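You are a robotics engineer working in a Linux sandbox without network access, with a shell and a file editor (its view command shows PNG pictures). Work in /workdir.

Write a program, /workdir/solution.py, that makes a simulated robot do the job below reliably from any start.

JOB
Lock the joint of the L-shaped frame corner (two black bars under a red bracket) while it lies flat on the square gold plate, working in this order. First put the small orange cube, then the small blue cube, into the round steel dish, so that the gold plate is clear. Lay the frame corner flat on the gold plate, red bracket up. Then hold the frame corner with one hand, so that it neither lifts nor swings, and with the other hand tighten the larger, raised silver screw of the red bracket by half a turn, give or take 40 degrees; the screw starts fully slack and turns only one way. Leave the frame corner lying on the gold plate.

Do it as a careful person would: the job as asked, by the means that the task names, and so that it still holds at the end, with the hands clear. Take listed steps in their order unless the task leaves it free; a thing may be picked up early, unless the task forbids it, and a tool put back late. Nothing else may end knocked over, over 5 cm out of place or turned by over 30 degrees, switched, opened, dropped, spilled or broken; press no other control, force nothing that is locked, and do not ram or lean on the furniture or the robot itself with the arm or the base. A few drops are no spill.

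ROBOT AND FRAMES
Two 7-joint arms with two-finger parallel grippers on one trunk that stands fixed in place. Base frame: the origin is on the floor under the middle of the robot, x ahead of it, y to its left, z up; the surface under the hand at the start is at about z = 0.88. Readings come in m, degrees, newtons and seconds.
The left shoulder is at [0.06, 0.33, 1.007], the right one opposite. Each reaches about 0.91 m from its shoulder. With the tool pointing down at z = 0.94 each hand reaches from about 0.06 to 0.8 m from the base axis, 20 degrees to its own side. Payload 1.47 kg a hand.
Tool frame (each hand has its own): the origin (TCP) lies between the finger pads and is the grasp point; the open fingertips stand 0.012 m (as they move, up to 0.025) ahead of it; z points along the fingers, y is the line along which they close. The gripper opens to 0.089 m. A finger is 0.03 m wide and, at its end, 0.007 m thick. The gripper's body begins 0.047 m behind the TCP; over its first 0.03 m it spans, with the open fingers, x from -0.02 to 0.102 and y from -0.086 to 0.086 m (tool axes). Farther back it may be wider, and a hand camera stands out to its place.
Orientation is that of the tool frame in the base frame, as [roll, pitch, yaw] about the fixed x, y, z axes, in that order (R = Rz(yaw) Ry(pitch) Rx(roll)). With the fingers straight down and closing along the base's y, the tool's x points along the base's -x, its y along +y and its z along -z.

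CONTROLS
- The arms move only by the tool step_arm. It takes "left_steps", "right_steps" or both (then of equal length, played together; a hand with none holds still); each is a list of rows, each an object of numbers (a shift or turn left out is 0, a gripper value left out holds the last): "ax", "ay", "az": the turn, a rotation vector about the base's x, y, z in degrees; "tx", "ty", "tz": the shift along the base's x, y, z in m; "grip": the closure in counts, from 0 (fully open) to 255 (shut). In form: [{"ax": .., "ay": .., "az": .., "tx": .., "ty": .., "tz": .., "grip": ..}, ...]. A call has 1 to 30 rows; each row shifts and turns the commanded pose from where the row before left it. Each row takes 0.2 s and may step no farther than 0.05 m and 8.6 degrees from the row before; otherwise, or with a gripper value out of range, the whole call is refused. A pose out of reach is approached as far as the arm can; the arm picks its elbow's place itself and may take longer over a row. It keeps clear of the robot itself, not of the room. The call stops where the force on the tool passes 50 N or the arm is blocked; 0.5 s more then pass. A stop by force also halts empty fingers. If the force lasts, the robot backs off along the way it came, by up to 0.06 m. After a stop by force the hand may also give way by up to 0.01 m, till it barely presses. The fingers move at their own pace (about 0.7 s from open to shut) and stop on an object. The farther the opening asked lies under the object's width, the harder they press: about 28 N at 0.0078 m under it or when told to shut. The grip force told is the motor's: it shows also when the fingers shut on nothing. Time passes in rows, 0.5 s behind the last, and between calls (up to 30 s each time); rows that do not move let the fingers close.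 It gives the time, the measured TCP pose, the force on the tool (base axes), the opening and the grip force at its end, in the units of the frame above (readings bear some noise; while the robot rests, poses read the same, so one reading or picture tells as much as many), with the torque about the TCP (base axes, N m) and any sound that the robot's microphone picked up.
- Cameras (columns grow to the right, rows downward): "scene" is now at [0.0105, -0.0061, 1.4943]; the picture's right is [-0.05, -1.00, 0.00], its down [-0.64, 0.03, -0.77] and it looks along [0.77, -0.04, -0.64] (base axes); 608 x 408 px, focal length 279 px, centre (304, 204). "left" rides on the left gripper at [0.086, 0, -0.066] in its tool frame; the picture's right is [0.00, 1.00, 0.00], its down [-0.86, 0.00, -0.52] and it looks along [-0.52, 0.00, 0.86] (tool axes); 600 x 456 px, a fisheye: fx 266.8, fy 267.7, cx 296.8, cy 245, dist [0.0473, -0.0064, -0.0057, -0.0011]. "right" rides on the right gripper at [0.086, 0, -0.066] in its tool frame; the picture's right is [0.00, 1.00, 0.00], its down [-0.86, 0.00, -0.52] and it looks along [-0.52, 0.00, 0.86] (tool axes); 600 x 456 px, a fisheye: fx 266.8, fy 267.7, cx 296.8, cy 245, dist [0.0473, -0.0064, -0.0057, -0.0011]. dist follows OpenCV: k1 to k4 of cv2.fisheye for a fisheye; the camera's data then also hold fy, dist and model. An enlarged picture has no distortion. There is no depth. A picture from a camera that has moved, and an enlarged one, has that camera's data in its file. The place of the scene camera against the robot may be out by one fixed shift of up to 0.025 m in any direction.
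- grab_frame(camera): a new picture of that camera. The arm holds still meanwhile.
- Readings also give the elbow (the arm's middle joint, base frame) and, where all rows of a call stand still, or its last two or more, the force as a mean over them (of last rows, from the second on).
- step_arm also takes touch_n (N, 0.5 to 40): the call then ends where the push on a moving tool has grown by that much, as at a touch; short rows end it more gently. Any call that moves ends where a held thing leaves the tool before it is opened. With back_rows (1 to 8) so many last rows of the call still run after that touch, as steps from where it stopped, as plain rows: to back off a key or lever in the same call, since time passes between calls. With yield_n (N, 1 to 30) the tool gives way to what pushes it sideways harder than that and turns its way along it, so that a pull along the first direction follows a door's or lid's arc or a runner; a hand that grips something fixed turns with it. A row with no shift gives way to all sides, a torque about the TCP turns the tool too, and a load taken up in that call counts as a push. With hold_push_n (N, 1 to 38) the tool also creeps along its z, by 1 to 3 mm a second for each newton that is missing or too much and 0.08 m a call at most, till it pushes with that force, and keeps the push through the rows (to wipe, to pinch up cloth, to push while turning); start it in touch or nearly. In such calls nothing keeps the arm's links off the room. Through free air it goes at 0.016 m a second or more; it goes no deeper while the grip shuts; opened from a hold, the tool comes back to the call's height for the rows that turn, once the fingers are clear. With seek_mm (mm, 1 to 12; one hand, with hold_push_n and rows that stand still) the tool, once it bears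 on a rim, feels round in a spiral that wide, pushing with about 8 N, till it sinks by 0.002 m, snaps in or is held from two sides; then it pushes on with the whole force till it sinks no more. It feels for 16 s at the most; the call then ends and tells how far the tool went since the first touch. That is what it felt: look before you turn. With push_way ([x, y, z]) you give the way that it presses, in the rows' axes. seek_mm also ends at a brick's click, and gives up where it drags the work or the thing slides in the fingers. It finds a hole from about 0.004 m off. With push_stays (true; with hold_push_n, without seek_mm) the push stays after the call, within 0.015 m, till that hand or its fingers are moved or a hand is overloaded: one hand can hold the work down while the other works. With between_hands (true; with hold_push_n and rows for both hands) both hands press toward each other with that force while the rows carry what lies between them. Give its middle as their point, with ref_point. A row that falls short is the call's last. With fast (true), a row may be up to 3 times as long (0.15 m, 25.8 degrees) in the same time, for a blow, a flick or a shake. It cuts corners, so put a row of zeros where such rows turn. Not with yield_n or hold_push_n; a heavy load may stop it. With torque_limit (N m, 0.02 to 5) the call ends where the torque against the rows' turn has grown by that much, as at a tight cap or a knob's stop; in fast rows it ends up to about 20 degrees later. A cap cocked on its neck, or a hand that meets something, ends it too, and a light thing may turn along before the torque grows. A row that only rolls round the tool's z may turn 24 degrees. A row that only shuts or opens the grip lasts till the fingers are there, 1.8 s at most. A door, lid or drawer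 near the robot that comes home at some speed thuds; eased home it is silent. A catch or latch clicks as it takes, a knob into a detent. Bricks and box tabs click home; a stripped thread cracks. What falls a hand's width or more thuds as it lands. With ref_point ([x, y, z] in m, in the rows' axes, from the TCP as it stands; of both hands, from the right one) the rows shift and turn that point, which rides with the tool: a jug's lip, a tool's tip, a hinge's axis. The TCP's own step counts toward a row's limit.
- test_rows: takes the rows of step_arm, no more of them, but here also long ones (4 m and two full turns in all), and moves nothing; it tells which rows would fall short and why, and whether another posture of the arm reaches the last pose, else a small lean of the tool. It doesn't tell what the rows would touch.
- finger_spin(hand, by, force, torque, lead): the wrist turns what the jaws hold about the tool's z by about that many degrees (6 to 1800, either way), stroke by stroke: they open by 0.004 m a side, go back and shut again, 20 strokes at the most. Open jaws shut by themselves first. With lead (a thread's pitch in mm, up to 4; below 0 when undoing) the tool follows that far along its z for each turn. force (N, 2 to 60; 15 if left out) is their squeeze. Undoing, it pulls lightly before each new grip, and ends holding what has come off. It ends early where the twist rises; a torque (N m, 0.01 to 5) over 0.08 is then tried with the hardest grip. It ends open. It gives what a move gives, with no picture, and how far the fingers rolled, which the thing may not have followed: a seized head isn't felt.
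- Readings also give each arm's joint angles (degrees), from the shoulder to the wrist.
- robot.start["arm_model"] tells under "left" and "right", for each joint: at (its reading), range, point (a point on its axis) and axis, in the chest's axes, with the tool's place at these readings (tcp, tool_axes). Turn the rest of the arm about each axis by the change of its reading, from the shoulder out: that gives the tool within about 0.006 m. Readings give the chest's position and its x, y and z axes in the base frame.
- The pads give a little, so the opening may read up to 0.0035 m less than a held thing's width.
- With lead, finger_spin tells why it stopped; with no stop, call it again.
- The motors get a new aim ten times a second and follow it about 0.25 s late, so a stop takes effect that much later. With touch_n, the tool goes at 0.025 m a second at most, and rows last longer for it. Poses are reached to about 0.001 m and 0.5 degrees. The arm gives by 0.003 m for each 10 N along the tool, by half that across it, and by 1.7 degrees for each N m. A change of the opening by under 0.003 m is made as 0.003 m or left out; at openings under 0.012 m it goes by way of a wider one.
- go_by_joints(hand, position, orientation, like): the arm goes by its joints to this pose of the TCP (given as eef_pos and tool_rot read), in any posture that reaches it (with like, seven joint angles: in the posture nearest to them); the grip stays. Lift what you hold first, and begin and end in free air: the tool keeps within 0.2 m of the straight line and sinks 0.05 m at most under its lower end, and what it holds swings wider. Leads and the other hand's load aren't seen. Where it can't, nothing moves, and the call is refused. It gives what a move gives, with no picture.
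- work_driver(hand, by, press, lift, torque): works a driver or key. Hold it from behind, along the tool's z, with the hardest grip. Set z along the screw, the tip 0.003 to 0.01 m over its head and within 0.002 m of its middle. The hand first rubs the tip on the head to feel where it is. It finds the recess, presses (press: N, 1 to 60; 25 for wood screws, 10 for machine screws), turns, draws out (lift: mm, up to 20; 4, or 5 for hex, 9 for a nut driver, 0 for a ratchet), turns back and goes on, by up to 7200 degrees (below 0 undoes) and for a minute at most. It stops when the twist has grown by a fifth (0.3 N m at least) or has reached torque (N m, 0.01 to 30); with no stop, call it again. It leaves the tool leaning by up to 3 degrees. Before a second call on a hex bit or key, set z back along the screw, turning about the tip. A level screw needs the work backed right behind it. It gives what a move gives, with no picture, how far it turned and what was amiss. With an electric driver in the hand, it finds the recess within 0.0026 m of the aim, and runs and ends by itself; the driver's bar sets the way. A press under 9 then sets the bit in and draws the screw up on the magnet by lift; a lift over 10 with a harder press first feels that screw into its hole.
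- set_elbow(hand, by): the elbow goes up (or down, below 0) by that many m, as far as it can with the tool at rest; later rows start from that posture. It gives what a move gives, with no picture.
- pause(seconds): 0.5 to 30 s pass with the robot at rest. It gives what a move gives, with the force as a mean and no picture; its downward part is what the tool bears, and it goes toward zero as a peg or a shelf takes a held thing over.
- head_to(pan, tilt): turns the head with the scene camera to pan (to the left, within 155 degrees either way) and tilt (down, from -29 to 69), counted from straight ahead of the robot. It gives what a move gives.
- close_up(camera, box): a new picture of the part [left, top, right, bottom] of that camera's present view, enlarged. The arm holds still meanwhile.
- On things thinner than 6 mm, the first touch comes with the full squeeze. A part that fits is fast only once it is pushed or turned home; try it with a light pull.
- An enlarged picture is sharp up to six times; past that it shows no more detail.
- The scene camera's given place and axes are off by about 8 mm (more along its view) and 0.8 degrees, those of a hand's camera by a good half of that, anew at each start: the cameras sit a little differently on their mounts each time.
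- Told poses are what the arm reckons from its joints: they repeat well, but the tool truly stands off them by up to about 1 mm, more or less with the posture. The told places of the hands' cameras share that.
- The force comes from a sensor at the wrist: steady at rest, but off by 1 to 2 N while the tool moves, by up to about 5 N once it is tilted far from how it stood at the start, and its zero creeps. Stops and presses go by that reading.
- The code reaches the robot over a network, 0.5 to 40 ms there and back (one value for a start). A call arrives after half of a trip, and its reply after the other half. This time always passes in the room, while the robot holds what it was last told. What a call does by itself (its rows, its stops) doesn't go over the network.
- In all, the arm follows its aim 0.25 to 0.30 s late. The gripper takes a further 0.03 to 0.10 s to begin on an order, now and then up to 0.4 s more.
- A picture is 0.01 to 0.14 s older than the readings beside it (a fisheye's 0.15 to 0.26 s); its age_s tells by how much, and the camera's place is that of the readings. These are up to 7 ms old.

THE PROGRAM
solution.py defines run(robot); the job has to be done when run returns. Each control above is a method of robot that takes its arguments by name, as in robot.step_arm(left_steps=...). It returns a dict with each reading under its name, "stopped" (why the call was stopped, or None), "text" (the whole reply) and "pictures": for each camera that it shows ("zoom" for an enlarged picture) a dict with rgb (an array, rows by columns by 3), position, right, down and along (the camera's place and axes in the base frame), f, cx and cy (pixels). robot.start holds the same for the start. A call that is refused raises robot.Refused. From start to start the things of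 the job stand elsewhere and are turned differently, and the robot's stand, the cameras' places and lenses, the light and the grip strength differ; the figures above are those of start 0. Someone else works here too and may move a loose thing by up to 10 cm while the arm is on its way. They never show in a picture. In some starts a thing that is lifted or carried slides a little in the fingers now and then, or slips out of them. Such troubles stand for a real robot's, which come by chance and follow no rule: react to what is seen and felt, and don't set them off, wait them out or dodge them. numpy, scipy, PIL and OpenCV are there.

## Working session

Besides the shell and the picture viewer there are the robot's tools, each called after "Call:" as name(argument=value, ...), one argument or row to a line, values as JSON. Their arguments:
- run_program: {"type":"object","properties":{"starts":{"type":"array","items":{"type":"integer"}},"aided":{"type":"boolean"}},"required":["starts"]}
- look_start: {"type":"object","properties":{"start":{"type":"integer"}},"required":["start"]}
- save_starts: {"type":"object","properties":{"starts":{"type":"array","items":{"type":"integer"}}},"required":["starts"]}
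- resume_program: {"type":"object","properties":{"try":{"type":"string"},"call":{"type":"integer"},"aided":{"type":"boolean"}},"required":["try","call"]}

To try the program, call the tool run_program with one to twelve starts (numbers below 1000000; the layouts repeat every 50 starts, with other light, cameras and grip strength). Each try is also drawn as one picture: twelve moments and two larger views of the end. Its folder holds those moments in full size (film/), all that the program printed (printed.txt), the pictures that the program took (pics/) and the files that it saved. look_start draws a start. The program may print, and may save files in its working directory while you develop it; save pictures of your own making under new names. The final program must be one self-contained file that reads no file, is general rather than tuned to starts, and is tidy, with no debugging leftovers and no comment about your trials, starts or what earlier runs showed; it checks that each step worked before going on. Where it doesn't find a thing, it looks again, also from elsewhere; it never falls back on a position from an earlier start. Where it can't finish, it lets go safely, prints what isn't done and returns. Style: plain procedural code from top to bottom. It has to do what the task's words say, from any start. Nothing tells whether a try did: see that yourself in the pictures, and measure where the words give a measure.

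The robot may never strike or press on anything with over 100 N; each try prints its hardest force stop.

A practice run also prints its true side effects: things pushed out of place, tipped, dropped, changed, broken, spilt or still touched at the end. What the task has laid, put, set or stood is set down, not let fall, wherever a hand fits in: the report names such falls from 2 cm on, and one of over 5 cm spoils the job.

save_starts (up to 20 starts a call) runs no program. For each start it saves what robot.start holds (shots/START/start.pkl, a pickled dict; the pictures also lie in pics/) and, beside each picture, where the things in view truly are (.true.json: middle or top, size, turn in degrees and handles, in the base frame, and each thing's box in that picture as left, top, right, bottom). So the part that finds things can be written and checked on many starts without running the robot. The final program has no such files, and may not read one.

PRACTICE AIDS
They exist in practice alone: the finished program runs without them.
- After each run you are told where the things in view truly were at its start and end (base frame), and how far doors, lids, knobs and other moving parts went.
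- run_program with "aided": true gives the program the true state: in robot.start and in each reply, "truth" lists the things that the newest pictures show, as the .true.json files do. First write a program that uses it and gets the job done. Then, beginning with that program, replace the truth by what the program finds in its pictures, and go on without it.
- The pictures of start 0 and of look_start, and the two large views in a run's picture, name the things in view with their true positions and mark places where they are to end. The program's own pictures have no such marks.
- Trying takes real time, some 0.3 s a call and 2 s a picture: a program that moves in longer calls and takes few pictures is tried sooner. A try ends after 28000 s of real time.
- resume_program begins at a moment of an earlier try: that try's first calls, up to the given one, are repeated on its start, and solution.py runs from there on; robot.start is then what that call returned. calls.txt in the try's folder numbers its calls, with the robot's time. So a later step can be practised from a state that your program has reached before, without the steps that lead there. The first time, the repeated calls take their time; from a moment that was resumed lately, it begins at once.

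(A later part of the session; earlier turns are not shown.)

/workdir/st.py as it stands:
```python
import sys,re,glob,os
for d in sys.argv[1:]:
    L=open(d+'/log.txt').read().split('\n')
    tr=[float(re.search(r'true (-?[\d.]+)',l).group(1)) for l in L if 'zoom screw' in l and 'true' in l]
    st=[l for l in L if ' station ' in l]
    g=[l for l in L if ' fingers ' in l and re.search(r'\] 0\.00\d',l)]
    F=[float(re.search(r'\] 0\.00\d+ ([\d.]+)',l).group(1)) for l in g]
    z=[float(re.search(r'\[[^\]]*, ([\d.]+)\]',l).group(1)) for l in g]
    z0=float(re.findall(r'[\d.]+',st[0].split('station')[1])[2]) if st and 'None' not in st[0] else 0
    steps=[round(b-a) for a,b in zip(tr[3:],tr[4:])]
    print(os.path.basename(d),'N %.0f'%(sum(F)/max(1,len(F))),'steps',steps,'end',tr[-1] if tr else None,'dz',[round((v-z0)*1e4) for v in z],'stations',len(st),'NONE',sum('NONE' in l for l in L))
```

Call:
run_program(
  starts=[50,51,52,53,54,55,56,57,58,59,60,61],
  aided=true,
)

```text
start 50: the program ran to its end; ended at 303 s after 191 calls; force stops 0; side effects: none; picture: runs/039_start50/film.png
truly, at the start (base frame, m): orange test cube middle [0.47, 0.02, 0.891], turned -90.0 degrees; steel parts dish middle [0.653, -0.011, 0.901], turned 167.0 degrees; blue test cube middle [0.43, 0.08, 0.891], turned -90.0 degrees; frame corner middle [0.441, -0.29, 0.889], turned 124.0 degrees; gold build plate top [0.45, 0.05, 0.881], turned -90.0 degrees; gold build plate middle [0.45, 0.05, 0.881], turned -90.0 degrees; spares case latch middle [0.606, -0.28, 0.965], slid to 0.0 (shut 0.0, open 0.026); spares case lid middle [0.666, -0.323, 0.977], turned to -0.0 degrees (shut 0.0, open 96.0); spares case middle [0.664, -0.321, 0.924], turned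 -125.0 degrees
truly, at the end (base frame, m): orange test cube middle [0.674, -0.025, 0.904], turned -30.0 degrees; steel parts dish middle [0.653, -0.011, 0.901], turned 167.0 degrees; blue test cube middle [0.631, 0.0, 0.904], turned -120.0 degrees; frame corner middle [0.449, 0.049, 0.891], turned -179.0 degrees; gold build plate top [0.45, 0.05, 0.881], turned -90.0 degrees; frame corner screw middle [0.47, 0.08, 0.903], turned to 183.4 degrees (shut 0.0, open 1440.0); spares case latch middle [0.606, -0.28, 0.965], slid to 0.0 (shut 0.0, open 0.026); glass wash jar middle [0.59, 0.47, 0.925], turned -90.0 degrees; spares case lid middle [0.666, -0.323, 0.977], turned to -0.0 degrees (shut 0.0, open 96.0)
truly, parts that move: spares case latch slides from 0 (shut) to 26 (open) mm: 0 at the start, 0 to 0 on the way, 0 at the end; spares case lid turns from 0 (shut) to 96 (open) degrees: -0 at the start, -0 to -0 on the way, -0 at the end; frame corner screw turns from 0 (shut) to 1440 (open) degrees: 0 at the start, 0 to 183.4 on the way, 183.4 at the end; filament dryer dial turns from 0 (shut) to 180 (open) degrees: 0 at the start, 0 to 0 on the way, 0 at the end; printer door turns from 0 (shut) to 100 (open) degrees: 57.1 at the start, 57.1 to 57.1 on the way, 57.1 at the end
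Done: the screw is tightened by 184 degrees.

start 51: the program ran to its end; ended at 294 s after 192 calls; force stops 0; side effects: none; picture: runs/039_start51/film.png
truly, at the start (base frame, m): orange test cube middle [0.47, -0.03, 0.891], turned -90.0 degrees; steel parts dish middle [0.621, -0.079, 0.901], turned -27.0 degrees; blue test cube middle [0.43, 0.03, 0.891], turned -90.0 degrees; frame corner middle [0.356, -0.202, 0.889], turned -155.0 degrees; gold build plate top [0.45, 0.0, 0.881], turned -90.0 degrees; frame corner screw middle [0.363, -0.165, 0.902], turned to 0.0 degrees (shut 0.0, open 1440.0); gold build plate middle [0.45, 0.0, 0.881], turned -90.0 degrees; spares case latch middle [0.606, -0.33, 0.965], slid to 0.0 (shut 0.0, open 0.026); spares case lid middle [0.666, -0.373, 0.977], turned to -0.0 degrees (shut 0.0, open 96.0); spares case middle [0.664, -0.371, 0.924], turned -125.0 degrees
truly, at the end (base frame, m): orange test cube middle [0.644, -0.068, 0.904], turned -66.0 degrees; steel parts dish middle [0.621, -0.079, 0.901], turned -27.0 degrees; blue test cube middle [0.599, -0.088, 0.904], turned -66.0 degrees; frame corner middle [0.45, 0.0, 0.891], turned 180.0 degrees; gold build plate top [0.45, 0.0, 0.881], turned -90.0 degrees; frame corner screw middle [0.472, 0.031, 0.903], turned to 183.7 degrees (shut 0.0, open 1440.0); spares case latch middle [0.606, -0.33, 0.965], slid to 0.0 (shut 0.0, open 0.026); glass wash jar middle [0.59, 0.42, 0.925], turned -90.0 degrees; spares case lid middle [0.666, -0.373, 0.977], turned to -0.0 degrees (shut 0.0, open 96.0); wire brush middle [0.59, 0.64, 0.9], turned -87.0 degrees
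truly, parts that move: frame corner screw turns from 0 (shut) to 1440 (open) degrees: 0 at the start, 0 to 183.7 on the way, 183.7 at the end; spares case latch slides from 0 (shut) to 26 (open) mm: 0 at the start, 0 to 0 on the way, 0 at the end; spares case lid turns from 0 (shut) to 96 (open) degrees: -0 at the start, -0 to -0 on the way, -0 at the end; filament dryer dial turns from 0 (shut) to 180 (open) degrees: 0 at the start, 0 to 0 on the way, 0 at the end
Done: the screw is tightened by 184 degrees.

start 52: the program ran to its end; ended at 361 s after 242 calls; force stops 0; side effects: none; picture: runs/039_start52/film.png
truly, at the start (base frame, m): orange test cube middle [0.42, -0.03, 0.891], turned -90.0 degrees; steel parts dish middle [0.569, -0.026, 0.901], turned -100.0 degrees; blue test cube middle [0.38, 0.03, 0.891], turned -90.0 degrees; frame corner middle [0.28, -0.145, 0.889], turned 26.0 degrees; gold build plate top [0.4, 0.0, 0.881], turned -90.0 degrees; frame corner screw middle [0.274, -0.183, 0.902], turned to -0.0 degrees (shut 0.0, open 1440.0); spares case latch middle [0.556, -0.33, 0.965], slid to 0.0 (shut 0.0, open 0.026); gold build plate middle [0.4, 0.0, 0.881], turned -90.0 degrees; spares case lid middle [0.616, -0.373, 0.977], turned to -0.0 degrees (shut 0.0, open 96.0); spares case middle [0.614, -0.371, 0.924], turned -125.0 degrees
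truly, at the end (base frame, m): orange test cube middle [0.591, -0.041, 0.904], turned -125.0 degrees; steel parts dish middle [0.569, -0.026, 0.901], turned -100.0 degrees; blue test cube middle [0.559, -0.003, 0.904], turned -149.0 degrees; frame corner middle [0.401, -0.002, 0.891], turned -180.0 degrees; gold build plate top [0.4, 0.0, 0.881], turned -90.0 degrees; frame corner screw middle [0.423, 0.029, 0.903], turned to 171.7 degrees (shut 0.0, open 1440.0); spares case latch middle [0.556, -0.33, 0.965], slid to 0.0 (shut 0.0, open 0.026); glass wash jar middle [0.54, 0.42, 0.925], turned -90.0 degrees; spares case lid middle [0.616, -0.373, 0.977], turned to -0.0 degrees (shut 0.0, open 96.0); spares case middle [0.614, -0.371, 0.924], turned -125.0 degrees; wire brush middle [0.54, 0.64, 0.9], turned -87.0 degrees
truly, parts that move: frame corner screw turns from 0 (shut) to 1440 (open) degrees: -0 at the start, -0 to 171.7 on the way, 171.7 at the end; spares case latch slides from 0 (shut) to 26 (open) mm: 0 at the start, 0 to 0 on the way, 0 at the end; spares case lid turns from 0 (shut) to 96 (open) degrees: -0 at the start, -0 to -0 on the way, -0 at the end; filament dryer dial turns from 0 (shut) to 180 (open) degrees: 0 at the start, 0 to 0 on the way, 0 at the end
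Done: the screw is tightened by 172 degrees.

start 53: the program ran to its end; ended at 410 s after 250 calls; force stops 0; side effects: none; picture: runs/039_start53/film.png
truly, at the start (base frame, m): orange test cube middle [0.52, 0.02, 0.891], turned -90.0 degrees; steel parts dish middle [0.642, -0.064, 0.901], turned 93.0 degrees; blue test cube middle [0.48, 0.08, 0.891], turned -90.0 degrees; frame corner middle [0.503, -0.205, 0.889], turned 89.0 degrees; gold build plate top [0.5, 0.05, 0.881], turned -90.0 degrees; gold build plate middle [0.5, 0.05, 0.881], turned -90.0 degrees; spares case latch middle [0.656, -0.28, 0.965], slid to 0.0 (shut 0.0, open 0.026); spares case lid middle [0.716, -0.323, 0.977], turned to -0.0 degrees (shut 0.0, open 96.0)
truly, at the end (base frame, m): orange test cube middle [0.597, -0.082, 0.904], turned -158.0 degrees; steel parts dish middle [0.642, -0.064, 0.901], turned 93.0 degrees; blue test cube middle [0.665, -0.054, 0.904], turned -65.0 degrees; frame corner middle [0.503, 0.049, 0.891], turned 179.0 degrees; gold build plate top [0.5, 0.05, 0.881], turned -90.0 degrees; frame corner screw middle [0.526, 0.08, 0.903], turned to 181.7 degrees (shut 0.0, open 1440.0); glass wash jar middle [0.64, 0.47, 0.925], turned -90.0 degrees; spares case latch middle [0.656, -0.28, 0.965], slid to 0.0 (shut 0.0, open 0.026)
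truly, parts that move: spares case latch slides from 0 (shut) to 26 (open) mm: 0 at the start, 0 to 0 on the way, 0 at the end; spares case lid turns from 0 (shut) to 96 (open) degrees: -0 at the start, -0 to -0 on the way, -0 at the end; frame corner screw turns from 0 (shut) to 1440 (open) degrees: 0 at the start, 0 to 181.7 on the way, 181.7 at the end; side camera turns from -40 (shut) to 40 (open) degrees: -0 at the start, -0 to -0 on the way, -0 at the end; filament dryer dial turns from 0 (shut) to 180 (open) degrees: 0 at the start, 0 to 0 on the way, 0 at the end; printer door turns from 0 (shut) to 100 (open) degrees: 57.1 at the start, 57.1 to 57.1 on the way, 57.1 at the end; printer menu dial turns from 0 (shut) to 240 (open) degrees: 0 at the start, 0 to 0 on the way, 0 at the end
53 !! STOP stopped in row 4 (right hand): the held thing left the tool; the commanded pose is now the measured one
78 !! STOP stopped in row 8 (right hand): the held thing left the tool; the commanded pose is now the measured one
125 !! STOP stopped in row 1 (right hand): the held thing left the tool; the commanded pose is now the measured one
143 !! STOP stopped in row 1 (right hand): the held thing left the tool; the commanded pose is now the measured one
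Done: the screw is tightened by 182 degrees.

start 54: the program ran to its end; ended at 359 s after 216 calls; force stops 0; side effects: none; picture: runs/039_start54/film.png
truly, at the start (base frame, m): orange test cube middle [0.47, -0.03, 0.891], turned -90.0 degrees; steel parts dish middle [0.631, -0.03, 0.901], turned 136.0 degrees; blue test cube middle [0.43, 0.03, 0.891], turned -90.0 degrees; frame corner middle [0.428, -0.234, 0.889], turned 21.0 degrees; gold build plate top [0.45, 0.0, 0.881], turned -90.0 degrees; frame corner screw middle [0.418, -0.271, 0.902], turned to -0.0 degrees (shut 0.0, open 1440.0); gold build plate middle [0.45, 0.0, 0.881], turned -90.0 degrees; spares case latch middle [0.606, -0.33, 0.965], slid to 0.0 (shut 0.0, open 0.026); spares case lid middle [0.666, -0.373, 0.977], turned to -0.0 degrees (shut 0.0, open 96.0)
truly, at the end (base frame, m): orange test cube middle [0.654, -0.043, 0.904], turned -122.0 degrees; steel parts dish middle [0.631, -0.03, 0.901], turned 136.0 degrees; blue test cube middle [0.621, -0.009, 0.904], turned -63.0 degrees; frame corner middle [0.448, -0.001, 0.891], turned -179.0 degrees; gold build plate top [0.45, 0.0, 0.881], turned -90.0 degrees; frame corner screw middle [0.469, 0.03, 0.903], turned to 180.5 degrees (shut 0.0, open 1440.0); spares case latch middle [0.606, -0.33, 0.965], slid to 0.0 (shut 0.0, open 0.026); glass wash jar middle [0.59, 0.42, 0.925], turned -90.0 degrees; spares case lid middle [0.666, -0.373, 0.977], turned to -0.0 degrees (shut 0.0, open 96.0); wire brush middle [0.59, 0.64, 0.9], turned -87.0 degrees
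truly, parts that move: frame corner screw turns from 0 (shut) to 1440 (open) degrees: -0 at the start, -0 to 180.5 on the way, 180.5 at the end; spares case latch slides from 0 (shut) to 26 (open) mm: 0 at the start, 0 to 0 on the way, 0 at the end; spares case lid turns from 0 (shut) to 96 (open) degrees: -0 at the start, -0 to -0 on the way, -0 at the end; filament dryer dial turns from 0 (shut) to 180 (open) degrees: 0 at the start, 0 to 0 on the way, 0 at the end; printer door turns from 0 (shut) to 100 (open) degrees: 57.1 at the start, 57.1 to 57.1 on the way, 57.1 at the end
107 !! STOP stopped in row 4 (right hand): the held thing left the tool; the commanded pose is now the measured one
Done: the screw is tightened by 181 degrees.

start 55: the program ran to its end; ended at 333 s after 209 calls; force stops 0; side effects: none; picture: runs/039_start55/film.png
truly, at the start (base frame, m): orange test cube middle [0.47, 0.02, 0.891], turned -90.0 degrees; steel parts dish middle [0.659, -0.057, 0.901], turned 158.0 degrees; blue test cube middle [0.43, 0.08, 0.891], turned -90.0 degrees; frame corner middle [0.38, -0.299, 0.889], turned -169.0 degrees; gold build plate top [0.45, 0.05, 0.881], turned -90.0 degrees; frame corner screw middle [0.396, -0.264, 0.902], turned to -0.0 degrees (shut 0.0, open 1440.0); gold build plate middle [0.45, 0.05, 0.881], turned -90.0 degrees; spares case latch middle [0.606, -0.28, 0.965], slid to 0.0 (shut 0.0, open 0.026); spares case lid middle [0.666, -0.323, 0.977], turned to -0.0 degrees (shut 0.0, open 96.0)
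truly, at the end (base frame, m): orange test cube middle [0.683, -0.045, 0.904], turned -65.0 degrees; steel parts dish middle [0.659, -0.057, 0.901], turned 158.0 degrees; blue test cube middle [0.637, -0.067, 0.904], turned -156.0 degrees; frame corner middle [0.45, 0.048, 0.891], turned 180.0 degrees; gold build plate top [0.45, 0.05, 0.881], turned -90.0 degrees; frame corner screw middle [0.473, 0.079, 0.903], turned to 182.2 degrees (shut 0.0, open 1440.0); spares case latch middle [0.606, -0.28, 0.965], slid to 0.0 (shut 0.0, open 0.026); glass wash jar middle [0.59, 0.47, 0.925], turned -90.0 degrees; spares case lid middle [0.666, -0.323, 0.977], turned to -0.0 degrees (shut 0.0, open 96.0)
truly, parts that move: frame corner screw turns from 0 (shut) to 1440 (open) degrees: -0 at the start, -0 to 182.2 on the way, 182.2 at the end; spares case latch slides from 0 (shut) to 26 (open) mm: 0 at the start, 0 to 0 on the way, 0 at the end; spares case lid turns from 0 (shut) to 96 (open) degrees: -0 at the start, -0 to -0 on the way, -0 at the end; filament dryer dial turns from 0 (shut) to 180 (open) degrees: 0 at the start, 0 to 0 on the way, 0 at the end; side camera turns from -40 (shut) to 40 (open) degrees: -0 at the start, -0 to -0 on the way, -0 at the end
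Done: the screw is tightened by 182 degrees.

start 56: the program ran to its end; ended at 362 s after 243 calls; force stops 0; side effects: none; picture: runs/039_start56/film.png
truly, at the start (base frame, m): orange test cube middle [0.47, 0.02, 0.891], turned -90.0 degrees; steel parts dish middle [0.668, 0.151, 0.901], turned 46.0 degrees; blue test cube middle [0.43, 0.08, 0.891], turned -90.0 degrees; frame corner middle [0.323, 0.035, 0.889], turned 99.0 degrees; gold build plate top [0.45, 0.05, 0.881], turned -90.0 degrees; gold build plate middle [0.45, 0.05, 0.881], turned -90.0 degrees; spares case latch middle [0.606, -0.28, 0.965], slid to 0.0 (shut 0.0, open 0.026); spares case lid middle [0.666, -0.323, 0.977], turned to -0.0 degrees (shut 0.0, open 96.0)
truly, at the end (base frame, m): orange test cube middle [0.691, 0.144, 0.904], turned 163.0 degrees; steel parts dish middle [0.668, 0.151, 0.901], turned 46.0 degrees; blue test cube middle [0.645, 0.159, 0.904], turned -106.0 degrees; frame corner middle [0.449, 0.049, 0.891], turned -180.0 degrees; gold build plate top [0.45, 0.05, 0.881], turned -90.0 degrees; frame corner screw middle [0.471, 0.081, 0.903], turned to 181.9 degrees (shut 0.0, open 1440.0); glass wash jar middle [0.59, 0.47, 0.925], turned -90.0 degrees; spares case latch middle [0.606, -0.28, 0.965], slid to 0.0 (shut 0.0, open 0.026); spares case lid middle [0.666, -0.323, 0.977], turned to -0.0 degrees (shut 0.0, open 96.0)
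truly, parts that move: spares case latch slides from 0 (shut) to 26 (open) mm: 0 at the start, 0 to 0 on the way, 0 at the end; spares case lid turns from 0 (shut) to 96 (open) degrees: -0 at the start, -0 to -0 on the way, -0 at the end; frame corner screw turns from 0 (shut) to 1440 (open) degrees: 0 at the start, 0 to 181.9 on the way, 181.9 at the end; filament dryer dial turns from 0 (shut) to 180 (open) degrees: 0 at the start, 0 to 0 on the way, 0 at the end; filament dryer lid turns from 0 (shut) to 105 (open) degrees: -0 at the start, -0 to -0 on the way, -0 at the end
51 !! STOP stopped in row 8 (left hand): the held thing left the tool; the commanded pose is now the measured one
Done: the screw is tightened by 182 degrees.

start 57: the program ran to its end; ended at 306 s after 191 calls; force stops 0; side effects: none; picture: runs/039_start57/film.png
truly, at the start (base frame, m): orange test cube middle [0.52, 0.02, 0.891], turned -90.0 degrees; steel parts dish middle [0.723, 0.02, 0.901], turned -174.0 degrees; blue test cube middle [0.48, 0.08, 0.891], turned -90.0 degrees; frame corner middle [0.527, -0.114, 0.889], turned 24.0 degrees; gold build plate top [0.5, 0.05, 0.881], turned -90.0 degrees; gold build plate middle [0.5, 0.05, 0.881], turned -90.0 degrees; spares case latch middle [0.656, -0.28, 0.965], slid to 0.0 (shut 0.0, open 0.026)
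truly, at the end (base frame, m): orange test cube middle [0.745, 0.008, 0.904], turned -25.0 degrees; steel parts dish middle [0.723, 0.02, 0.901], turned -174.0 degrees; blue test cube middle [0.701, 0.029, 0.904], turned -116.0 degrees; frame corner middle [0.501, 0.05, 0.891], turned 180.0 degrees; gold build plate top [0.5, 0.05, 0.881], turned -90.0 degrees; frame corner screw middle [0.523, 0.081, 0.903], turned to 179.9 degrees (shut 0.0, open 1440.0); spares case latch middle [0.656, -0.28, 0.965], slid to 0.0 (shut 0.0, open 0.026); glass wash jar middle [0.64, 0.47, 0.925], turned -90.0 degrees
truly, parts that move: spares case latch slides from 0 (shut) to 26 (open) mm: 0 at the start, 0 to 0 on the way, 0 at the end; spares case lid turns from 0 (shut) to 96 (open) degrees: -0 at the start, -0 to -0 on the way, -0 at the end; frame corner screw turns from 0 (shut) to 1440 (open) degrees: 0 at the start, 0 to 179.9 on the way, 179.9 at the end; filament dryer dial turns from 0 (shut) to 180 (open) degrees: 0 at the start, 0 to 0 on the way, 0 at the end; printer door turns from 0 (shut) to 100 (open) degrees: 57.1 at the start, 57.1 to 57.1 on the way, 57.1 at the end
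Done: the screw is tightened by 180 degrees.

start 58: the program ran to its end; ended at 292 s after 191 calls; force stops 0; side effects: none; picture: runs/039_start58/film.png
truly, at the start (base frame, m): orange test cube middle [0.42, 0.02, 0.891], turned -90.0 degrees; steel parts dish middle [0.572, 0.07, 0.901], turned 169.0 degrees; blue test cube middle [0.38, 0.08, 0.891], turned -90.0 degrees; frame corner middle [0.294, -0.251, 0.889], turned 105.0 degrees; gold build plate top [0.4, 0.05, 0.881], turned -90.0 degrees; frame corner screw middle [0.33, -0.264, 0.902], turned to 0.0 degrees (shut 0.0, open 1440.0); gold build plate middle [0.4, 0.05, 0.881], turned -90.0 degrees; spares case latch middle [0.556, -0.28, 0.965], slid to 0.0 (shut 0.0, open 0.026); spares case lid middle [0.616, -0.323, 0.977], turned to -0.0 degrees (shut 0.0, open 96.0); spares case middle [0.614, -0.321, 0.924], turned -125.0 degrees
truly, at the end (base frame, m): orange test cube middle [0.597, 0.058, 0.904], turned -117.0 degrees; steel parts dish middle [0.572, 0.07, 0.901], turned 169.0 degrees; blue test cube middle [0.55, 0.082, 0.904], turned -117.0 degrees; frame corner middle [0.4, 0.051, 0.891], turned -180.0 degrees; gold build plate top [0.4, 0.05, 0.881], turned -90.0 degrees; frame corner screw middle [0.422, 0.082, 0.903], turned to 185.4 degrees (shut 0.0, open 1440.0); spares case latch middle [0.556, -0.28, 0.965], slid to 0.0 (shut 0.0, open 0.026); glass wash jar middle [0.54, 0.47, 0.925], turned -90.0 degrees; spares case lid middle [0.616, -0.323, 0.977], turned to -0.0 degrees (shut 0.0, open 96.0); spares case middle [0.614, -0.321, 0.924], turned -125.0 degrees; wire brush middle [0.54, 0.69, 0.9], turned -87.0 degrees
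truly, parts that move: frame corner screw turns from 0 (shut) to 1440 (open) degrees: 0 at the start, 0 to 185.4 on the way, 185.4 at the end; spares case latch slides from 0 (shut) to 26 (open) mm: 0 at the start, 0 to 0 on the way, 0 at the end; spares case lid turns from 0 (shut) to 96 (open) degrees: -0 at the start, -0 to -0 on the way, -0 at the end; filament dryer dial turns from 0 (shut) to 180 (open) degrees: 0 at the start, 0 to 0 on the way, 0 at the end
Done: the screw is tightened by 185 degrees.

start 59: the program ran to its end; ended at 318 s after 210 calls; force stops 0; side effects: none; picture: runs/039_start59/film.png
truly, at the start (base frame, m): orange test cube middle [0.47, -0.03, 0.891], turned -90.0 degrees; steel parts dish middle [0.647, 0.021, 0.901], turned -64.0 degrees; blue test cube middle [0.43, 0.03, 0.891], turned -90.0 degrees; frame corner middle [0.36, -0.262, 0.889], turned 124.0 degrees; gold build plate top [0.45, 0.0, 0.881], turned -90.0 degrees; frame corner screw middle [0.398, -0.263, 0.902], turned to 0.0 degrees (shut 0.0, open 1440.0); gold build plate middle [0.45, 0.0, 0.881], turned -90.0 degrees; spares case latch middle [0.606, -0.33, 0.965], slid to 0.0 (shut 0.0, open 0.026); spares case lid middle [0.666, -0.373, 0.977], turned to -0.0 degrees (shut 0.0, open 96.0); spares case middle [0.664, -0.371, 0.924], turned -125.0 degrees
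truly, at the end (base frame, m): orange test cube middle [0.667, 0.009, 0.904], turned -118.0 degrees; steel parts dish middle [0.647, 0.021, 0.901], turned -64.0 degrees; blue test cube middle [0.625, 0.032, 0.904], turned -118.0 degrees; frame corner middle [0.449, -0.003, 0.891], turned 180.0 degrees; gold build plate top [0.45, 0.0, 0.881], turned -90.0 degrees; frame corner screw middle [0.471, 0.028, 0.903], turned to 181.7 degrees (shut 0.0, open 1440.0); spares case latch middle [0.606, -0.33, 0.965], slid to 0.0 (shut 0.0, open 0.026); glass wash jar middle [0.59, 0.42, 0.925], turned -90.0 degrees; spares case lid middle [0.666, -0.373, 0.977], turned to -0.0 degrees (shut 0.0, open 96.0); wire brush middle [0.59, 0.64, 0.9], turned -87.0 degrees
truly, parts that move: frame corner screw turns from 0 (shut) to 1440 (open) degrees: 0 at the start, 0 to 181.7 on the way, 181.7 at the end; spares case latch slides from 0 (shut) to 26 (open) mm: 0 at the start, 0 to 0 on the way, 0 at the end; spares case lid turns from 0 (shut) to 96 (open) degrees: -0 at the start, -0 to -0 on the way, -0 at the end; filament dryer dial turns from 0 (shut) to 180 (open) degrees: 0 at the start, 0 to 0 on the way, 0 at the end
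51 !! STOP stopped in row 5 (left hand): the held thing left the tool; the commanded pose is now the measured one
Done: the screw is tightened by 182 degrees.

start 60: the program ran to its end; ended at 297 s after 191 calls; force stops 0; side effects: none; picture: runs/039_start60/film.png
truly, at the start (base frame, m): orange test cube middle [0.47, 0.02, 0.891], turned -90.0 degrees; steel parts dish middle [0.594, -0.021, 0.901], turned -175.0 degrees; blue test cube middle [0.43, 0.08, 0.891], turned -90.0 degrees; frame corner middle [0.385, -0.353, 0.889], turned -113.0 degrees; gold build plate top [0.45, 0.05, 0.881], turned -90.0 degrees; frame corner screw middle [0.365, -0.321, 0.902], turned to 0.0 degrees (shut 0.0, open 1440.0); spares case latch middle [0.606, -0.28, 0.965], slid to 0.0 (shut 0.0, open 0.026); gold build plate middle [0.45, 0.05, 0.881], turned -90.0 degrees; spares case lid middle [0.666, -0.323, 0.977], turned to -0.0 degrees (shut 0.0, open 96.0); spares case middle [0.664, -0.321, 0.924], turned -125.0 degrees
truly, at the end (base frame, m): orange test cube middle [0.616, -0.007, 0.904], turned -60.0 degrees; steel parts dish middle [0.594, -0.021, 0.901], turned -175.0 degrees; blue test cube middle [0.581, -0.04, 0.904], turned -123.0 degrees; frame corner middle [0.449, 0.052, 0.891], turned 179.0 degrees; gold build plate top [0.45, 0.05, 0.881], turned -90.0 degrees; frame corner screw middle [0.472, 0.083, 0.903], turned to 185.8 degrees (shut 0.0, open 1440.0); spares case latch middle [0.606, -0.28, 0.965], slid to 0.0 (shut 0.0, open 0.026); glass wash jar middle [0.59, 0.47, 0.925], turned -90.0 degrees; spares case lid middle [0.666, -0.323, 0.977], turned to -0.0 degrees (shut 0.0, open 96.0)
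truly, parts that move: frame corner screw turns from 0 (shut) to 1440 (open) degrees: 0 at the start, 0 to 185.8 on the way, 185.8 at the end; spares case latch slides from 0 (shut) to 26 (open) mm: 0 at the start, 0 to 0 on the way, 0 at the end; spares case lid turns from 0 (shut) to 96 (open) degrees: -0 at the start, -0 to -0 on the way, -0 at the end; filament dryer dial turns from 0 (shut) to 180 (open) degrees: 0 at the start, 0 to 0 on the way, 0 at the end; printer door turns from 0 (shut) to 100 (open) degrees: 57.1 at the start, 57.1 to 57.1 on the way, 57.1 at the end
Done: the screw is tightened by 186 degrees.

start 61: the program ran to its end; ended at 291 s after 191 calls; force stops 0; side effects: none; picture: runs/039_start61/film.png
truly, at the start (base frame, m): orange test cube middle [0.52, 0.07, 0.891], turned -90.0 degrees; steel parts dish middle [0.684, 0.067, 0.901], turned 109.0 degrees; blue test cube middle [0.48, 0.13, 0.891], turned -90.0 degrees; frame corner middle [0.426, -0.15, 0.889], turned -164.0 degrees; gold build plate top [0.5, 0.1, 0.881], turned -90.0 degrees; frame corner screw middle [0.438, -0.114, 0.902], turned to -0.0 degrees (shut 0.0, open 1440.0); gold build plate middle [0.5, 0.1, 0.881], turned -90.0 degrees; spares case latch middle [0.656, -0.23, 0.965], slid to 0.0 (shut 0.0, open 0.026); spares case lid middle [0.716, -0.273, 0.977], turned to -0.0 degrees (shut 0.0, open 96.0)
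truly, at the end (base frame, m): orange test cube middle [0.71, 0.057, 0.904], turned -113.0 degrees; steel parts dish middle [0.684, 0.067, 0.901], turned 109.0 degrees; blue test cube middle [0.662, 0.076, 0.904], turned -113.0 degrees; frame corner middle [0.502, 0.1, 0.891], turned 180.0 degrees; gold build plate top [0.5, 0.1, 0.881], turned -90.0 degrees; frame corner screw middle [0.524, 0.131, 0.903], turned to 180.3 degrees (shut 0.0, open 1440.0); glass wash jar middle [0.64, 0.52, 0.925], turned -90.0 degrees
truly, parts that move: frame corner screw turns from 0 (shut) to 1440 (open) degrees: -0 at the start, -0 to 180.3 on the way, 180.3 at the end; spares case latch slides from 0 (shut) to 26 (open) mm: 0 at the start, 0 to 0 on the way, 0 at the end; spares case lid turns from 0 (shut) to 96 (open) degrees: -0 at the start, -0 to -0 on the way, -0 at the end; filament dryer dial turns from 0 (shut) to 180 (open) degrees: 0 at the start, 0 to 0 on the way, 0 at the end
Done: the screw is tightened by 180 degrees.
```

```bash
cd /workdir; python3 st.py runs/039_start*; for s in 52 53 55 56; do echo "== $s"; grep -n "!!\|take_hold\|lower\|NONE\|TILT\|station" runs/039_start$s/log.txt | cut -c1-150; done
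```

```text
039_start50 N 28 steps [46, 46, 46, 46] end 183.4 dz [0, -1, 0, -7] stations 1 NONE 1
039_start51 N 28 steps [46, 46, 46, 46] end 183.7 dz [2, -6, 1, -2] stations 1 NONE 0
039_start52 N 23 steps [16, 14, 13, 16, 14, 17, 16, 17, 16, 16, 10, 9] end 171.7 dz [2, -1, 2, -3, 1, -6, 4, 3, 1, -1, -3, 2] stations 1 NONE 1
039_start53 N 28 steps [46, 45, 46, 45] end 181.7 dz [-1, -2, -2, -5] stations 1 NONE 1
039_start54 N 28 steps [44, 44, 46, 46] end 180.5 dz [3, -7, -1, -4] stations 1 NONE 1
039_start55 N 28 steps [45, 45, 46, 46] end 182.2 dz [3, 2, -1, -1] stations 1 NONE 1
039_start56 N 23 steps [28, 29, 16, 33, 27, 29, 20] end 181.9 dz [-3, -1, -2, -1, 0, -3, 1] stations 1 NONE 1
039_start57 N 28 steps [44, 45, 44, 46] end 179.9 dz [3, -2, -8, -3] stations 1 NONE 1
039_start58 N 28 steps [47, 46, 46, 46] end 185.4 dz [-1, -3, -2, 3] stations 1 NONE 1
039_start59 N 28 steps [45, 45, 46, 45] end 181.7 dz [-1, 0, -1, 3] stations 1 NONE 1
039_start60 N 28 steps [46, 46, 46, 46] end 185.8 dz [-1, -3, -3, 2] stations 1 NONE 0
039_start61 N 27 steps [46, 45, 45, 45] end 180.3 dz [1, -2, -6, -3] stations 1 NONE 1
== 52
21:49 take_hold left ['orange cube'] -> True [0.4119, -0.03, 0.9129] h 0 l -20 w 0.0198 23.3 F [-0.3, 0.5, 0.1] T [-0.08, -0.03, -0.03] elb 1.30
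23:  053_left blue cube NONE m 0.00 c 0.00 [ 0.2516 -0.0816] 0.0 err [-128.4 -111.6] yaw 0.0
24:55 lower left [] -> 0.8941889549346534 [0.5846, -0.0368, 0.9258] h -35 l -20 w 0.0198 23.1 F [0.0, -0.4, 0.7] T [0.05, 0.0, 0.02] elb 1.26
30:76 take_hold right ['blue cube'] -> True [0.3804, 0.0204, 0.9127] h 90 l -20 w 0.0198 22.8 F [0.5, 1.1, 0.4] T [-0.18, 0.07, 0.03] elb 1.30
33:82 lower right [] -> 0.8936797973937977 [0.5505, -0.008, 0.9253] h 31 l -20 w 0.0198 22.8 F [-0.4, 0.2, 0.3] T [-0.05, -0.05, -0.03] elb 1.28
39:104 take_hold right ['frame corner'] -> True [0.3001, -0.1709, 0.9102] h 26 l -15 w 0.0154 23.0 F [-0.4, 0.0, 0.3] T [-0.01, -0.07, -0.01] elb 1.24
40:111 lower right [] -> 0.8804866057530911 [0.3939, 0.03, 0.9115] h 180 l -15 w 0.0147 23.3 F [1.1, 0.4, 0.7] T [0.0, 0.16, 0.01] elb 1.27
44:126 take_hold left ['frame corner'] -> True [0.343, 0.0296, 0.9123] h -180 l 35 w 0.0154 22.4 F [0.0, -0.4, -0.1] T [0.01, -0.01, -0.01] elb 1.30
49:142 station [0.4229 0.0291 0.9261] [0.4231, 0.0286, 0.9262]
94:241 lower right [] -> 1.0260000000000002 [0.5335, -0.0201, 1.054] h 33 l 0 w 0.089 0.0 F [0.2, -0.2, 0.1] T [0.04, 0.03, 0.0] elb 1.27
95:242 lower left [] -> 1.121847795583498 [0.2803, 0.4003, 1.1499] h -0 l -0 w 0.089 0.1 F [-0.6, 0.3, -0.5] T [-0.03, -0.08, -0.01] elb 1.22
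== 53
21:48 take_hold right ['orange cube'] -> True [0.5121, 0.0193, 0.9122] h -0 l -20 w 0.0199 27.9 F [-0.2, -1.0, 0.0] T [0.12, 0.0, 0.06] elb 1.28
24:53 !! STOP stopped in row 4 (right hand): the held thing left the tool; the commanded pose is now the measured one
25:53 !! carry right ['orange cube'] -> False [0.6581, -0.0571, 0.959] h 25 l -20 w 0.0 21.0 F [0.0, -0.5, -0.4] T [0.06, 0.0, 0.05] elb 1.26
26:53 lower right [] -> 0.9274457614076701 [0.6581, -0.0571, 0.959] h 25 l -20 w 0.0 21.0 F [0.0, -0.5, -0.4] T [0.06, 0.0, 0.05] elb 1.26
28:  061_right orange cube OK  m 0.84 c 0.79 [ 0.5979 -0.0816] 22.3 err [0.9 0.4] yaw 0.3 TILT 90
29:  064_right orange cube OK  m 0.84 c 0.78 [ 0.5976 -0.0813] 22.5 err [0.6 0.7] yaw 0.5 TILT 90
33:76 take_hold right ['blue cube'] -> True [0.4709, 0.0812, 0.9133] h -0 l -20 w 0.0199 28.1 F [-0.3, -0.6, 0.0] T [0.06, -0.03, 0.04] elb 1.27
34:78 !! STOP stopped in row 8 (right hand): the held thing left the tool; the commanded pose is now the measured one
35:78 !! carry right ['blue cube'] -> False [0.5517, -0.0242, 0.9609] h 16 l -20 w 0.0 22.3 F [0.0, -0.5, -0.1] T [0.06, 0.02, 0.04] elb 1.29
36:78 lower right [] -> 0.9293360722309468 [0.5517, -0.0242, 0.9609] h 16 l -20 w 0.0 22.3 F [0.0, -0.5, -0.1] T [0.06, 0.02, 0.04] elb 1.29
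38:  086_right blue cube OK  m 0.85 c 0.80 [ 0.4638 -0.0176] 50.4 err [0.8 0.4] yaw 0.4 TILT 177
39:  089_right blue cube OK  m 0.78 c 0.93 [ 0.4638 -0.0179] 51.0 err [0.8 0.1] yaw 1.0 TILT 177
40:  092_right blue cube OK  m 0.77 c 0.98 [ 0.4636 -0.018 ] -39.2 err [0.6 0. ] yaw 0.8 TILT 177
41:95 take_hold right ['blue cube'] -> True [0.4581, -0.0249, 0.9124] h 51 l -20 w 0.0199 27.9 F [0.1, -0.6, 0.5] T [0.08, 0.01, 0.04] elb 1.30
43:  099_right orange cube NONE m 0.05 c 0.04 [ 0.5714 -0.0932] -2.4 err [-25.6 -11.2] yaw -24.4 TILT 90
44:101 lower right [] -> 0.8947075360200744 [0.6572, -0.0571, 0.9263] h 25 l -20 w 0.0199 27.8 F [0.0, -0.3, 0.6] T [0.01, 0.03, 0.03] elb 1.25
46:  109_right blue cube OK  m 0.85 c 1.00 [ 0.6662 -0.0532] 24.5 err [1.2 0.8] yaw -0.5 TILT 180
50:123 take_hold right ['frame corner'] -> True [0.536, -0.1856, 0.9106] h -91 l -15 w 0.0151 27.6 F [0.3, 0.1, 0.1] T [0.01, 0.02, 0.01] elb 1.28
51:124 !! carry right ['frame corner'] -> False [0.5345, -0.1864, 0.9289] h -91 l -15 w 0.0151 0.6 F [0.8, -0.1, 0.3] T [0.01, 0.1, -0.01] elb 1.28
52:125 !! STOP stopped in row 1 (right hand): the held thing left the tool; the commanded pose is now the measured one
53:125 lower right [] -> 0.8975004180799857 [0.5343, -0.1863, 0.9285] h -91 l -15 w 0.0 22.6 F [0.2, -0.3, 0.1] T [0.02, 0.04, 0.0] elb 1.28
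57:141 take_hold right ['frame corner'] -> True [0.5352, -0.1785, 0.9125] h -90 l -30 w 0.0151 27.5 F [0.1, 0.0, -0.1] T [-0.04, 0.0, 0.04] elb 1.26
58:142 !! carry right ['frame corner'] -> False [0.535, -0.1788, 0.9305] h -90 l -30 w 0.0084 2.2 F [0.4, 0.0, 0.2] T [-0.02, 0.05, -0.01] elb 1.27
59:143 !! STOP stopped in row 1 (right hand): the held thing left the tool; the commanded pose is now the measured one
60:143 lower right [] -> 0.8971180163553403 [0.5354, -0.1788, 0.9292] h -90 l -30 w 0.0 20.9 F [0.3, 0.0, -0.1] T [-0.03, 0.04, 0.0] elb 1.27
64:160 take_hold right ['frame corner'] -> True [0.5349, -0.1868, 0.9068] h -92 l -0 w 0.0151 27.9 F [-0.4, -0.5, 0.8] T [0.13, 0.04, 0.03] elb 1.29
65:167 lower right [] -> 0.8800000000000001 [0.4906, 0.0805, 0.908] h -1 l -0 w 0.0149 27.6 F [0.3, -0.1, 0.6] T [0.03, -0.02, 0.02] elb 1.25
69:182 take_hold left ['frame corner'] -> True [0.4465, 0.0812, 0.9125] h -181 l 35 w 0.0149 27.8 F [-0.7, -0.2, -0.3] T [0.04, -0.1, 0.08] elb 1.30
74:198 station [0.5262 0.0801 0.9267] [0.5263, 0.0798, 0.9264]
91:  243_right orange cube OK  m 0.85 c 0.79 [ 0.5983 -0.0809] 22.5 err [1.3 1.1] yaw 0.5 TILT 90
93:  249_right blue cube OK  m 0.84 c 1.00 [ 0.6672 -0.0526] 24.7 err [2.2 1.4] yaw -0.3 TILT 180
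95:249 lower right [] -> 1.003426471587988 [0.5975, -0.0848, 1.035] h 24 l -20 w 0.0888 0.0 F [0.0, -0.5, 0.3] T [0.04, 0.04, 0.06] elb 1.29
96:250 lower left [] -> 1.1211738589132225 [0.2798, 0.4, 1.1492] h -0 l 0 w 0.0888 0.0 F [0.1, 0.4, -0.1] T [-0.07, 0.0, 0.01] elb 1.23
== 55
21:50 take_hold right ['orange cube'] -> False [0.4609, 0.0194, 0.9995] h -0 l -20 w 0.0141 0.1 F [-0.2, 0.1, 0.0] T [0.0, -0.02, -0.01] elb 1.30
26:65 take_hold right ['orange cube'] -> True [0.4786, 0.0673, 0.9126] h 2 l -20 w 0.0201 28.2 F [-0.4, 0.2, 0.1] T [-0.04, -0.05, -0.02] elb 1.28
28:  069_right blue cube NONE m 0.16 c 0.19 [0.4719 0.0626] 24.3 err [ 41.9 -17.4] yaw 24.3
29:71 lower right [] -> 0.8937889549346535 [0.6756, -0.0488, 0.9254] h 24 l -20 w 0.0201 28.0 F [-0.3, 0.3, 0.7] T [-0.05, -0.03, -0.04] elb 1.24
35:91 take_hold right ['blue cube'] -> True [0.4296, 0.0707, 0.9139] h 90 l -20 w 0.0201 28.3 F [0.0, 0.6, 0.4] T [-0.07, -0.03, -0.02] elb 1.29
38:97 lower right [] -> 0.8949264715879879 [0.629, -0.0708, 0.9265] h 24 l -20 w 0.0201 27.6 F [-0.4, 0.4, 0.9] T [-0.05, -0.04, -0.04] elb 1.27
44:119 take_hold right ['frame corner'] -> True [0.3545, -0.2705, 0.9102] h 11 l -15 w 0.0153 27.9 F [-0.6, 0.1, 0.5] T [-0.01, -0.04, -0.02] elb 1.25
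45:126 lower right [] -> 0.8804004180799856 [0.4311, 0.0792, 0.9114] h 0 l -15 w 0.0147 27.8 F [-0.3, 0.3, 0.5] T [0.01, -0.03, -0.02] elb 1.28
49:141 take_hold left ['frame corner'] -> True [0.3914, 0.0792, 0.9132] h -180 l 35 w 0.0153 28.6 F [-0.3, 1.0, 0.1] T [-0.09, -0.02, -0.04] elb 1.30
54:157 station [0.4724 0.0791 0.926 ] [0.4732, 0.0785, 0.9261]
75:208 lower right [] -> 1.0249477955834978 [0.6093, -0.0792, 1.053] h 24 l -0 w 0.0888 0.1 F [-0.5, 0.2, -0.3] T [-0.03, -0.08, 0.01] elb 1.24
76:209 lower left [] -> 1.1221738589132224 [0.2803, 0.3998, 1.1502] h 0 l -0 w 0.0888 0.1 F [-0.2, 0.3, -0.1] T [-0.03, -0.02, 0.0] elb 1.22
== 56
21:49 take_hold left ['orange cube'] -> True [0.4605, 0.0205, 0.9123] h -1 l -20 w 0.02 22.6 F [0.1, 0.4, -0.3] T [-0.05, -0.02, -0.03] elb 1.30
22:51 !! STOP stopped in row 8 (left hand): the held thing left the tool; the commanded pose is now the measured one
23:51 !! carry left ['orange cube'] -> False [0.5626, 0.112, 0.9605] h -11 l -20 w 0.0 18.5 F [0.0, 0.0, -0.2] T [0.0, -0.02, -0.02] elb 1.30
24:51 lower left [] -> 0.9289169595080387 [0.5626, 0.112, 0.9605] h -11 l -20 w 0.0 18.5 F [0.0, 0.0, -0.2] T [0.0, -0.02, -0.02] elb 1.30
26:  059_left orange cube OK  m 0.90 c 0.97 [0.5141 0.1002] 17.2 err [-0.9  1.2] yaw -0.8 TILT 176
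27:  062_left orange cube OK  m 0.85 c 0.97 [0.5139 0.1   ] 107.5 err [-1.1  1. ] yaw -0.5 TILT 176
28:  065_left orange cube OK  m 0.82 c 0.99 [0.5144 0.1004] 17.5 err [-0.6  1.4] yaw -0.5 TILT 176
29:68 take_hold left ['orange cube'] -> True [0.5062, 0.0985, 0.9133] h 18 l -20 w 0.02 23.6 F [-0.1, 0.0, 0.3] T [-0.02, -0.04, -0.02] elb 1.30
31:  072_left blue cube NONE m 0.00 c 0.00 [ 0.2796 -0.0752] 0.0 err [-150.4 -155.2] yaw 0.0
32:74 lower left [] -> 0.8977169595080385 [0.6826, 0.1469, 0.9293] h -17 l -20 w 0.02 22.9 F [0.4, 0.3, 0.1] T [-0.03, 0.03, -0.03] elb 1.25
34:  082_left orange cube OK  m 0.81 c 0.99 [0.6894 0.1445] 72.4 err [-1.6  0.5] yaw -0.6 TILT 180
38:94 take_hold left ['blue cube'] -> True [0.4201, 0.081, 0.913] h -0 l -20 w 0.02 23.1 F [0.3, 0.5, -0.3] T [-0.06, 0.02, -0.03] elb 1.30
40:  098_left orange cube OK  m 0.79 c 0.99 [0.6891 0.1448] 72.9 err [-1.9  0.8] yaw -0.1 TILT 180
41:100 lower left [] -> 0.8941889549346534 [0.6353, 0.1612, 0.9258] h -16 l -20 w 0.02 23.1 F [0.4, 0.4, 0.5] T [-0.08, 0.02, -0.02] elb 1.28
47:122 take_hold left ['frame corner'] -> False [0.35, 0.0607, 1.0002] h -81 l -15 w 0.0141 0.1 F [0.5, 0.1, -0.4] T [-0.04, 0.07, -0.03] elb 1.30
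52:137 take_hold left ['frame corner'] -> True [0.3501, -0.0236, 0.9124] h -80 l -30 w 0.0147 23.2 F [0.2, 0.4, -0.3] T [-0.11, 0.04, -0.04] elb 1.31
53:144 lower left [] -> 0.8814163522034968 [0.4237, 0.0814, 0.9135] h -0 l -30 w 0.0147 23.1 F [0.0, 0.3, 0.2] T [-0.03, -0.05, -0.04] elb 1.29
57:158 take_hold left ['frame corner'] -> True [0.3891, 0.0809, 0.913] h -180 l 35 w 0.0147 22.9 F [0.1, 0.4, -0.6] T [-0.06, -0.05, -0.05] elb 1.29
62:174 station [0.4701 0.081  0.9262] [0.4709, 0.0816, 0.9263]
88:  236_left orange cube OK  m 0.80 c 0.99 [0.6893 0.1447] -17.9 err [-1.7  0.7] yaw -0.9 TILT 180
92:242 lower right [] -> 1.1219000000000001 [0.2789, -0.4006, 1.1499] h 0 l 0 w 0.0889 0.1 F [0.7, -1.2, -0.1] T [0.19, 0.1, 0.0] elb 1.25
93:242 lower left [] -> 1.0260738589132226 [0.6144, 0.1675, 1.0541] h -17 l -0 w 0.0889 0.1 F [0.3, 0.0, -0.4] T [-0.01, 0.05, 0.02] elb 1.26
```

```bash
cd /workdir && cat > marg.py <<'EOF'
import sys,re,glob,collections
rows=collections.defaultdict(list)
for d in sys.argv[1:]:
    for l in open(d+'/log.txt'):
        m=re.match(r'\s+(\d+)_(\w+) (orange cube|blue cube|steel dish|gold plate|frame corner|screw) (OK|NONE)\s+m (\S+) [cq] (\S+)',l)
        if not m: continue
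        e=re.search(r'err \[\s*(\S+)\s+(\S+?)\s*\]',l)
        err=(float(e.group(1))**2+float(e.group(2))**2)**.5 if e else -1
        rows[(m.group(3),'scene' if m.group(2)=='scene' else 'hand',m.group(4))].append((float(m.group(5)),float(m.group(6)),err,d.split('/')[-1],m.group(1)))
for k,v in sorted(rows.items()):
    print(k,len(v),'minm',min(v,key=lambda r:r[0]),'minc',min(v,key=lambda r:r[1]),'maxerr',max(v,key=lambda r:r[2]))
EOF
python3 marg.py runs/039_start* runs/037_start* runs/030_start* | sed 's/_start/:/g; s/\([0-9]\.[0-9][0-9]\)[0-9]*/\1/g'
```

```text
('blue cube', 'hand', 'NONE') 21 minm (0.0, 0.0, 190.36, '039:50', '053') minc (0.0, 0.0, 190.36, '039:50', '053') maxerr (0.0, 0.0, 220.64, '030:15', '053')
('blue cube', 'hand', 'OK') 119 minm (0.73, 0.96, 1.45, '030:17', '086') minc (0.78, 0.62, 0.72, '039:51', '052') maxerr (0.84, 1.0, 2.60, '039:53', '249')
('blue cube', 'scene', 'OK') 28 minm (0.69, 0.54, 24.57, '039:51', '005') minc (0.7, 0.49, 14.67, '037:13', '005') maxerr (0.76, 0.58, 33.03, '039:61', '005')
('frame corner', 'hand', 'OK') 167 minm (0.55, 0.42, 69.77, '039:56', '128') minc (0.55, 0.42, 69.77, '039:56', '128') maxerr (0.55, 0.42, 69.77, '039:56', '128')
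('frame corner', 'scene', 'OK') 28 minm (0.6, 0.58, 16.28, '030:10', '005') minc (0.6, 0.58, 16.28, '030:10', '005') maxerr (0.75, 0.87, 29.95, '030:15', '005')
('gold plate', 'hand', 'OK') 96 minm (0.42, 0.67, 1.34, '030:11', '115') minc (0.43, 0.63, 2.60, '030:14', '115') maxerr (0.46, 0.71, 3.56, '030:13', '1429')
('gold plate', 'scene', 'OK') 28 minm (0.44, 0.69, -1, '030:11', '005') minc (0.44, 0.69, -1, '030:11', '005') maxerr (0.52, 0.87, -1, '039:50', '005')
('orange cube', 'hand', 'NONE') 1 minm (0.05, 0.04, 27.94, '039:53', '099') minc (0.05, 0.04, 27.94, '039:53', '099') maxerr (0.05, 0.04, 27.94, '039:53', '099')
('orange cube', 'hand', 'OK') 454 minm (0.47, 0.5, 2.28, '030:8', '059') minc (0.47, 0.5, 2.28, '030:8', '059') maxerr (0.94, 0.99, 9.61, '030:14', '011')
('orange cube', 'scene', 'OK') 28 minm (0.76, 0.81, 14.45, '037:13', '005') minc (0.78, 0.78, 23.75, '039:51', '005') maxerr (0.8, 0.86, 33.14, '039:61', '005')
('screw', 'hand', 'OK') 445 minm (0.36, 1.53, 0.56, '030:17', '191') minc (0.53, 1.34, 1.93, '030:11', '137') maxerr (1.0, 1.65, 3.10, '030:4', '154')
('steel dish', 'hand', 'OK') 233 minm (0.66, 0.75, 1.47, '039:57', '079') minc (0.7, 0.62, 1.56, '030:4', '065') maxerr (0.83, 0.83, 3.81, '030:17', '067')
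('steel dish', 'scene', 'OK') 28 minm (0.67, 0.4, 28.98, '037:19', '005') minc (0.68, 0.37, 37.22, '030:12', '005') maxerr (0.72, 0.44, 41.60, '039:54', '005')
```

```bash
cd /workdir && sed -n 44,53p runs/039_start56/log.txt | cut -c1-170; python3 -c "
from PIL import Image
ims=[Image.open('runs/039_start56/pics/%s_left.png'%n) for n in ('128','131')]
m=Image.new('RGB',(1200,456))
for k,i in enumerate(ims): m.paste(i,(600*k,0))
m.save('/tmp/m.png')
"
```

```text
  111_left gold plate OK  m 0.68 c 0.95 [0.4488 0.0502] -0.2 err [-1.2  0.2] yaw -0.2
  114_left frame corner OK  m 0.59 c 0.96 [0.3215 0.0359] 98.6 err [-1.5  0.9] yaw -0.4
  117_left frame corner OK  m 0.61 c 0.97 [0.3217 0.0361] 98.5 err [-1.3  1.1] yaw -0.5
122 take_hold left ['frame corner'] -> False [0.35, 0.0607, 1.0002] h -81 l -15 w 0.0141 0.1 F [0.5, 0.1, -0.4] T [-0.04, 0.07, -0.03] elb 1.30
  125_left gold plate OK  m 0.70 c 0.97 [0.4491 0.0506] 89.6 err [-0.9  0.6] yaw -0.4
  128_left frame corner OK  m 0.55 c 0.42 [ 0.314  -0.1239] 191.1 err [-11.  -68.9] yaw 91.1
  131_left frame corner OK  m 0.60 c 0.97 [ 0.3234 -0.0543] 99.6 err [-1.6  0.7] yaw -0.4
  134_left frame corner OK  m 0.70 c 0.96 [ 0.3234 -0.0547] 99.9 err [-1.6  0.3] yaw -0.1
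137 take_hold left ['frame corner'] -> True [0.3501, -0.0236, 0.9124] h -80 l -30 w 0.0147 23.2 F [0.2, 0.4, -0.3] T [-0.11, 0.04, -0.04] elb 1.31
144 lower left [] -> 0.8814163522034968 [0.4237, 0.0814, 0.9135] h -0 l -30 w 0.0147 23.1 F [0.0, 0.3, 0.2] T [-0.03, -0.05, -0.04] elb 1.29Traceback (most recent call last):
  File "<string>", line 3, in <module>
    ims=[Image.open('runs/039_start56/pics/%s_left.png'%n) for n in ('128','131')]
         ~~~~~~~~~~^^^^^^^^^^^^^^^^^^^^^^^^^^^^^^^^^^^^^^^
    fp = builtins.open(filename, "rb")
FileNotFoundError: [Errno 2] No such file or directory: 'runs/039_start56/pics/128_left.png'
```

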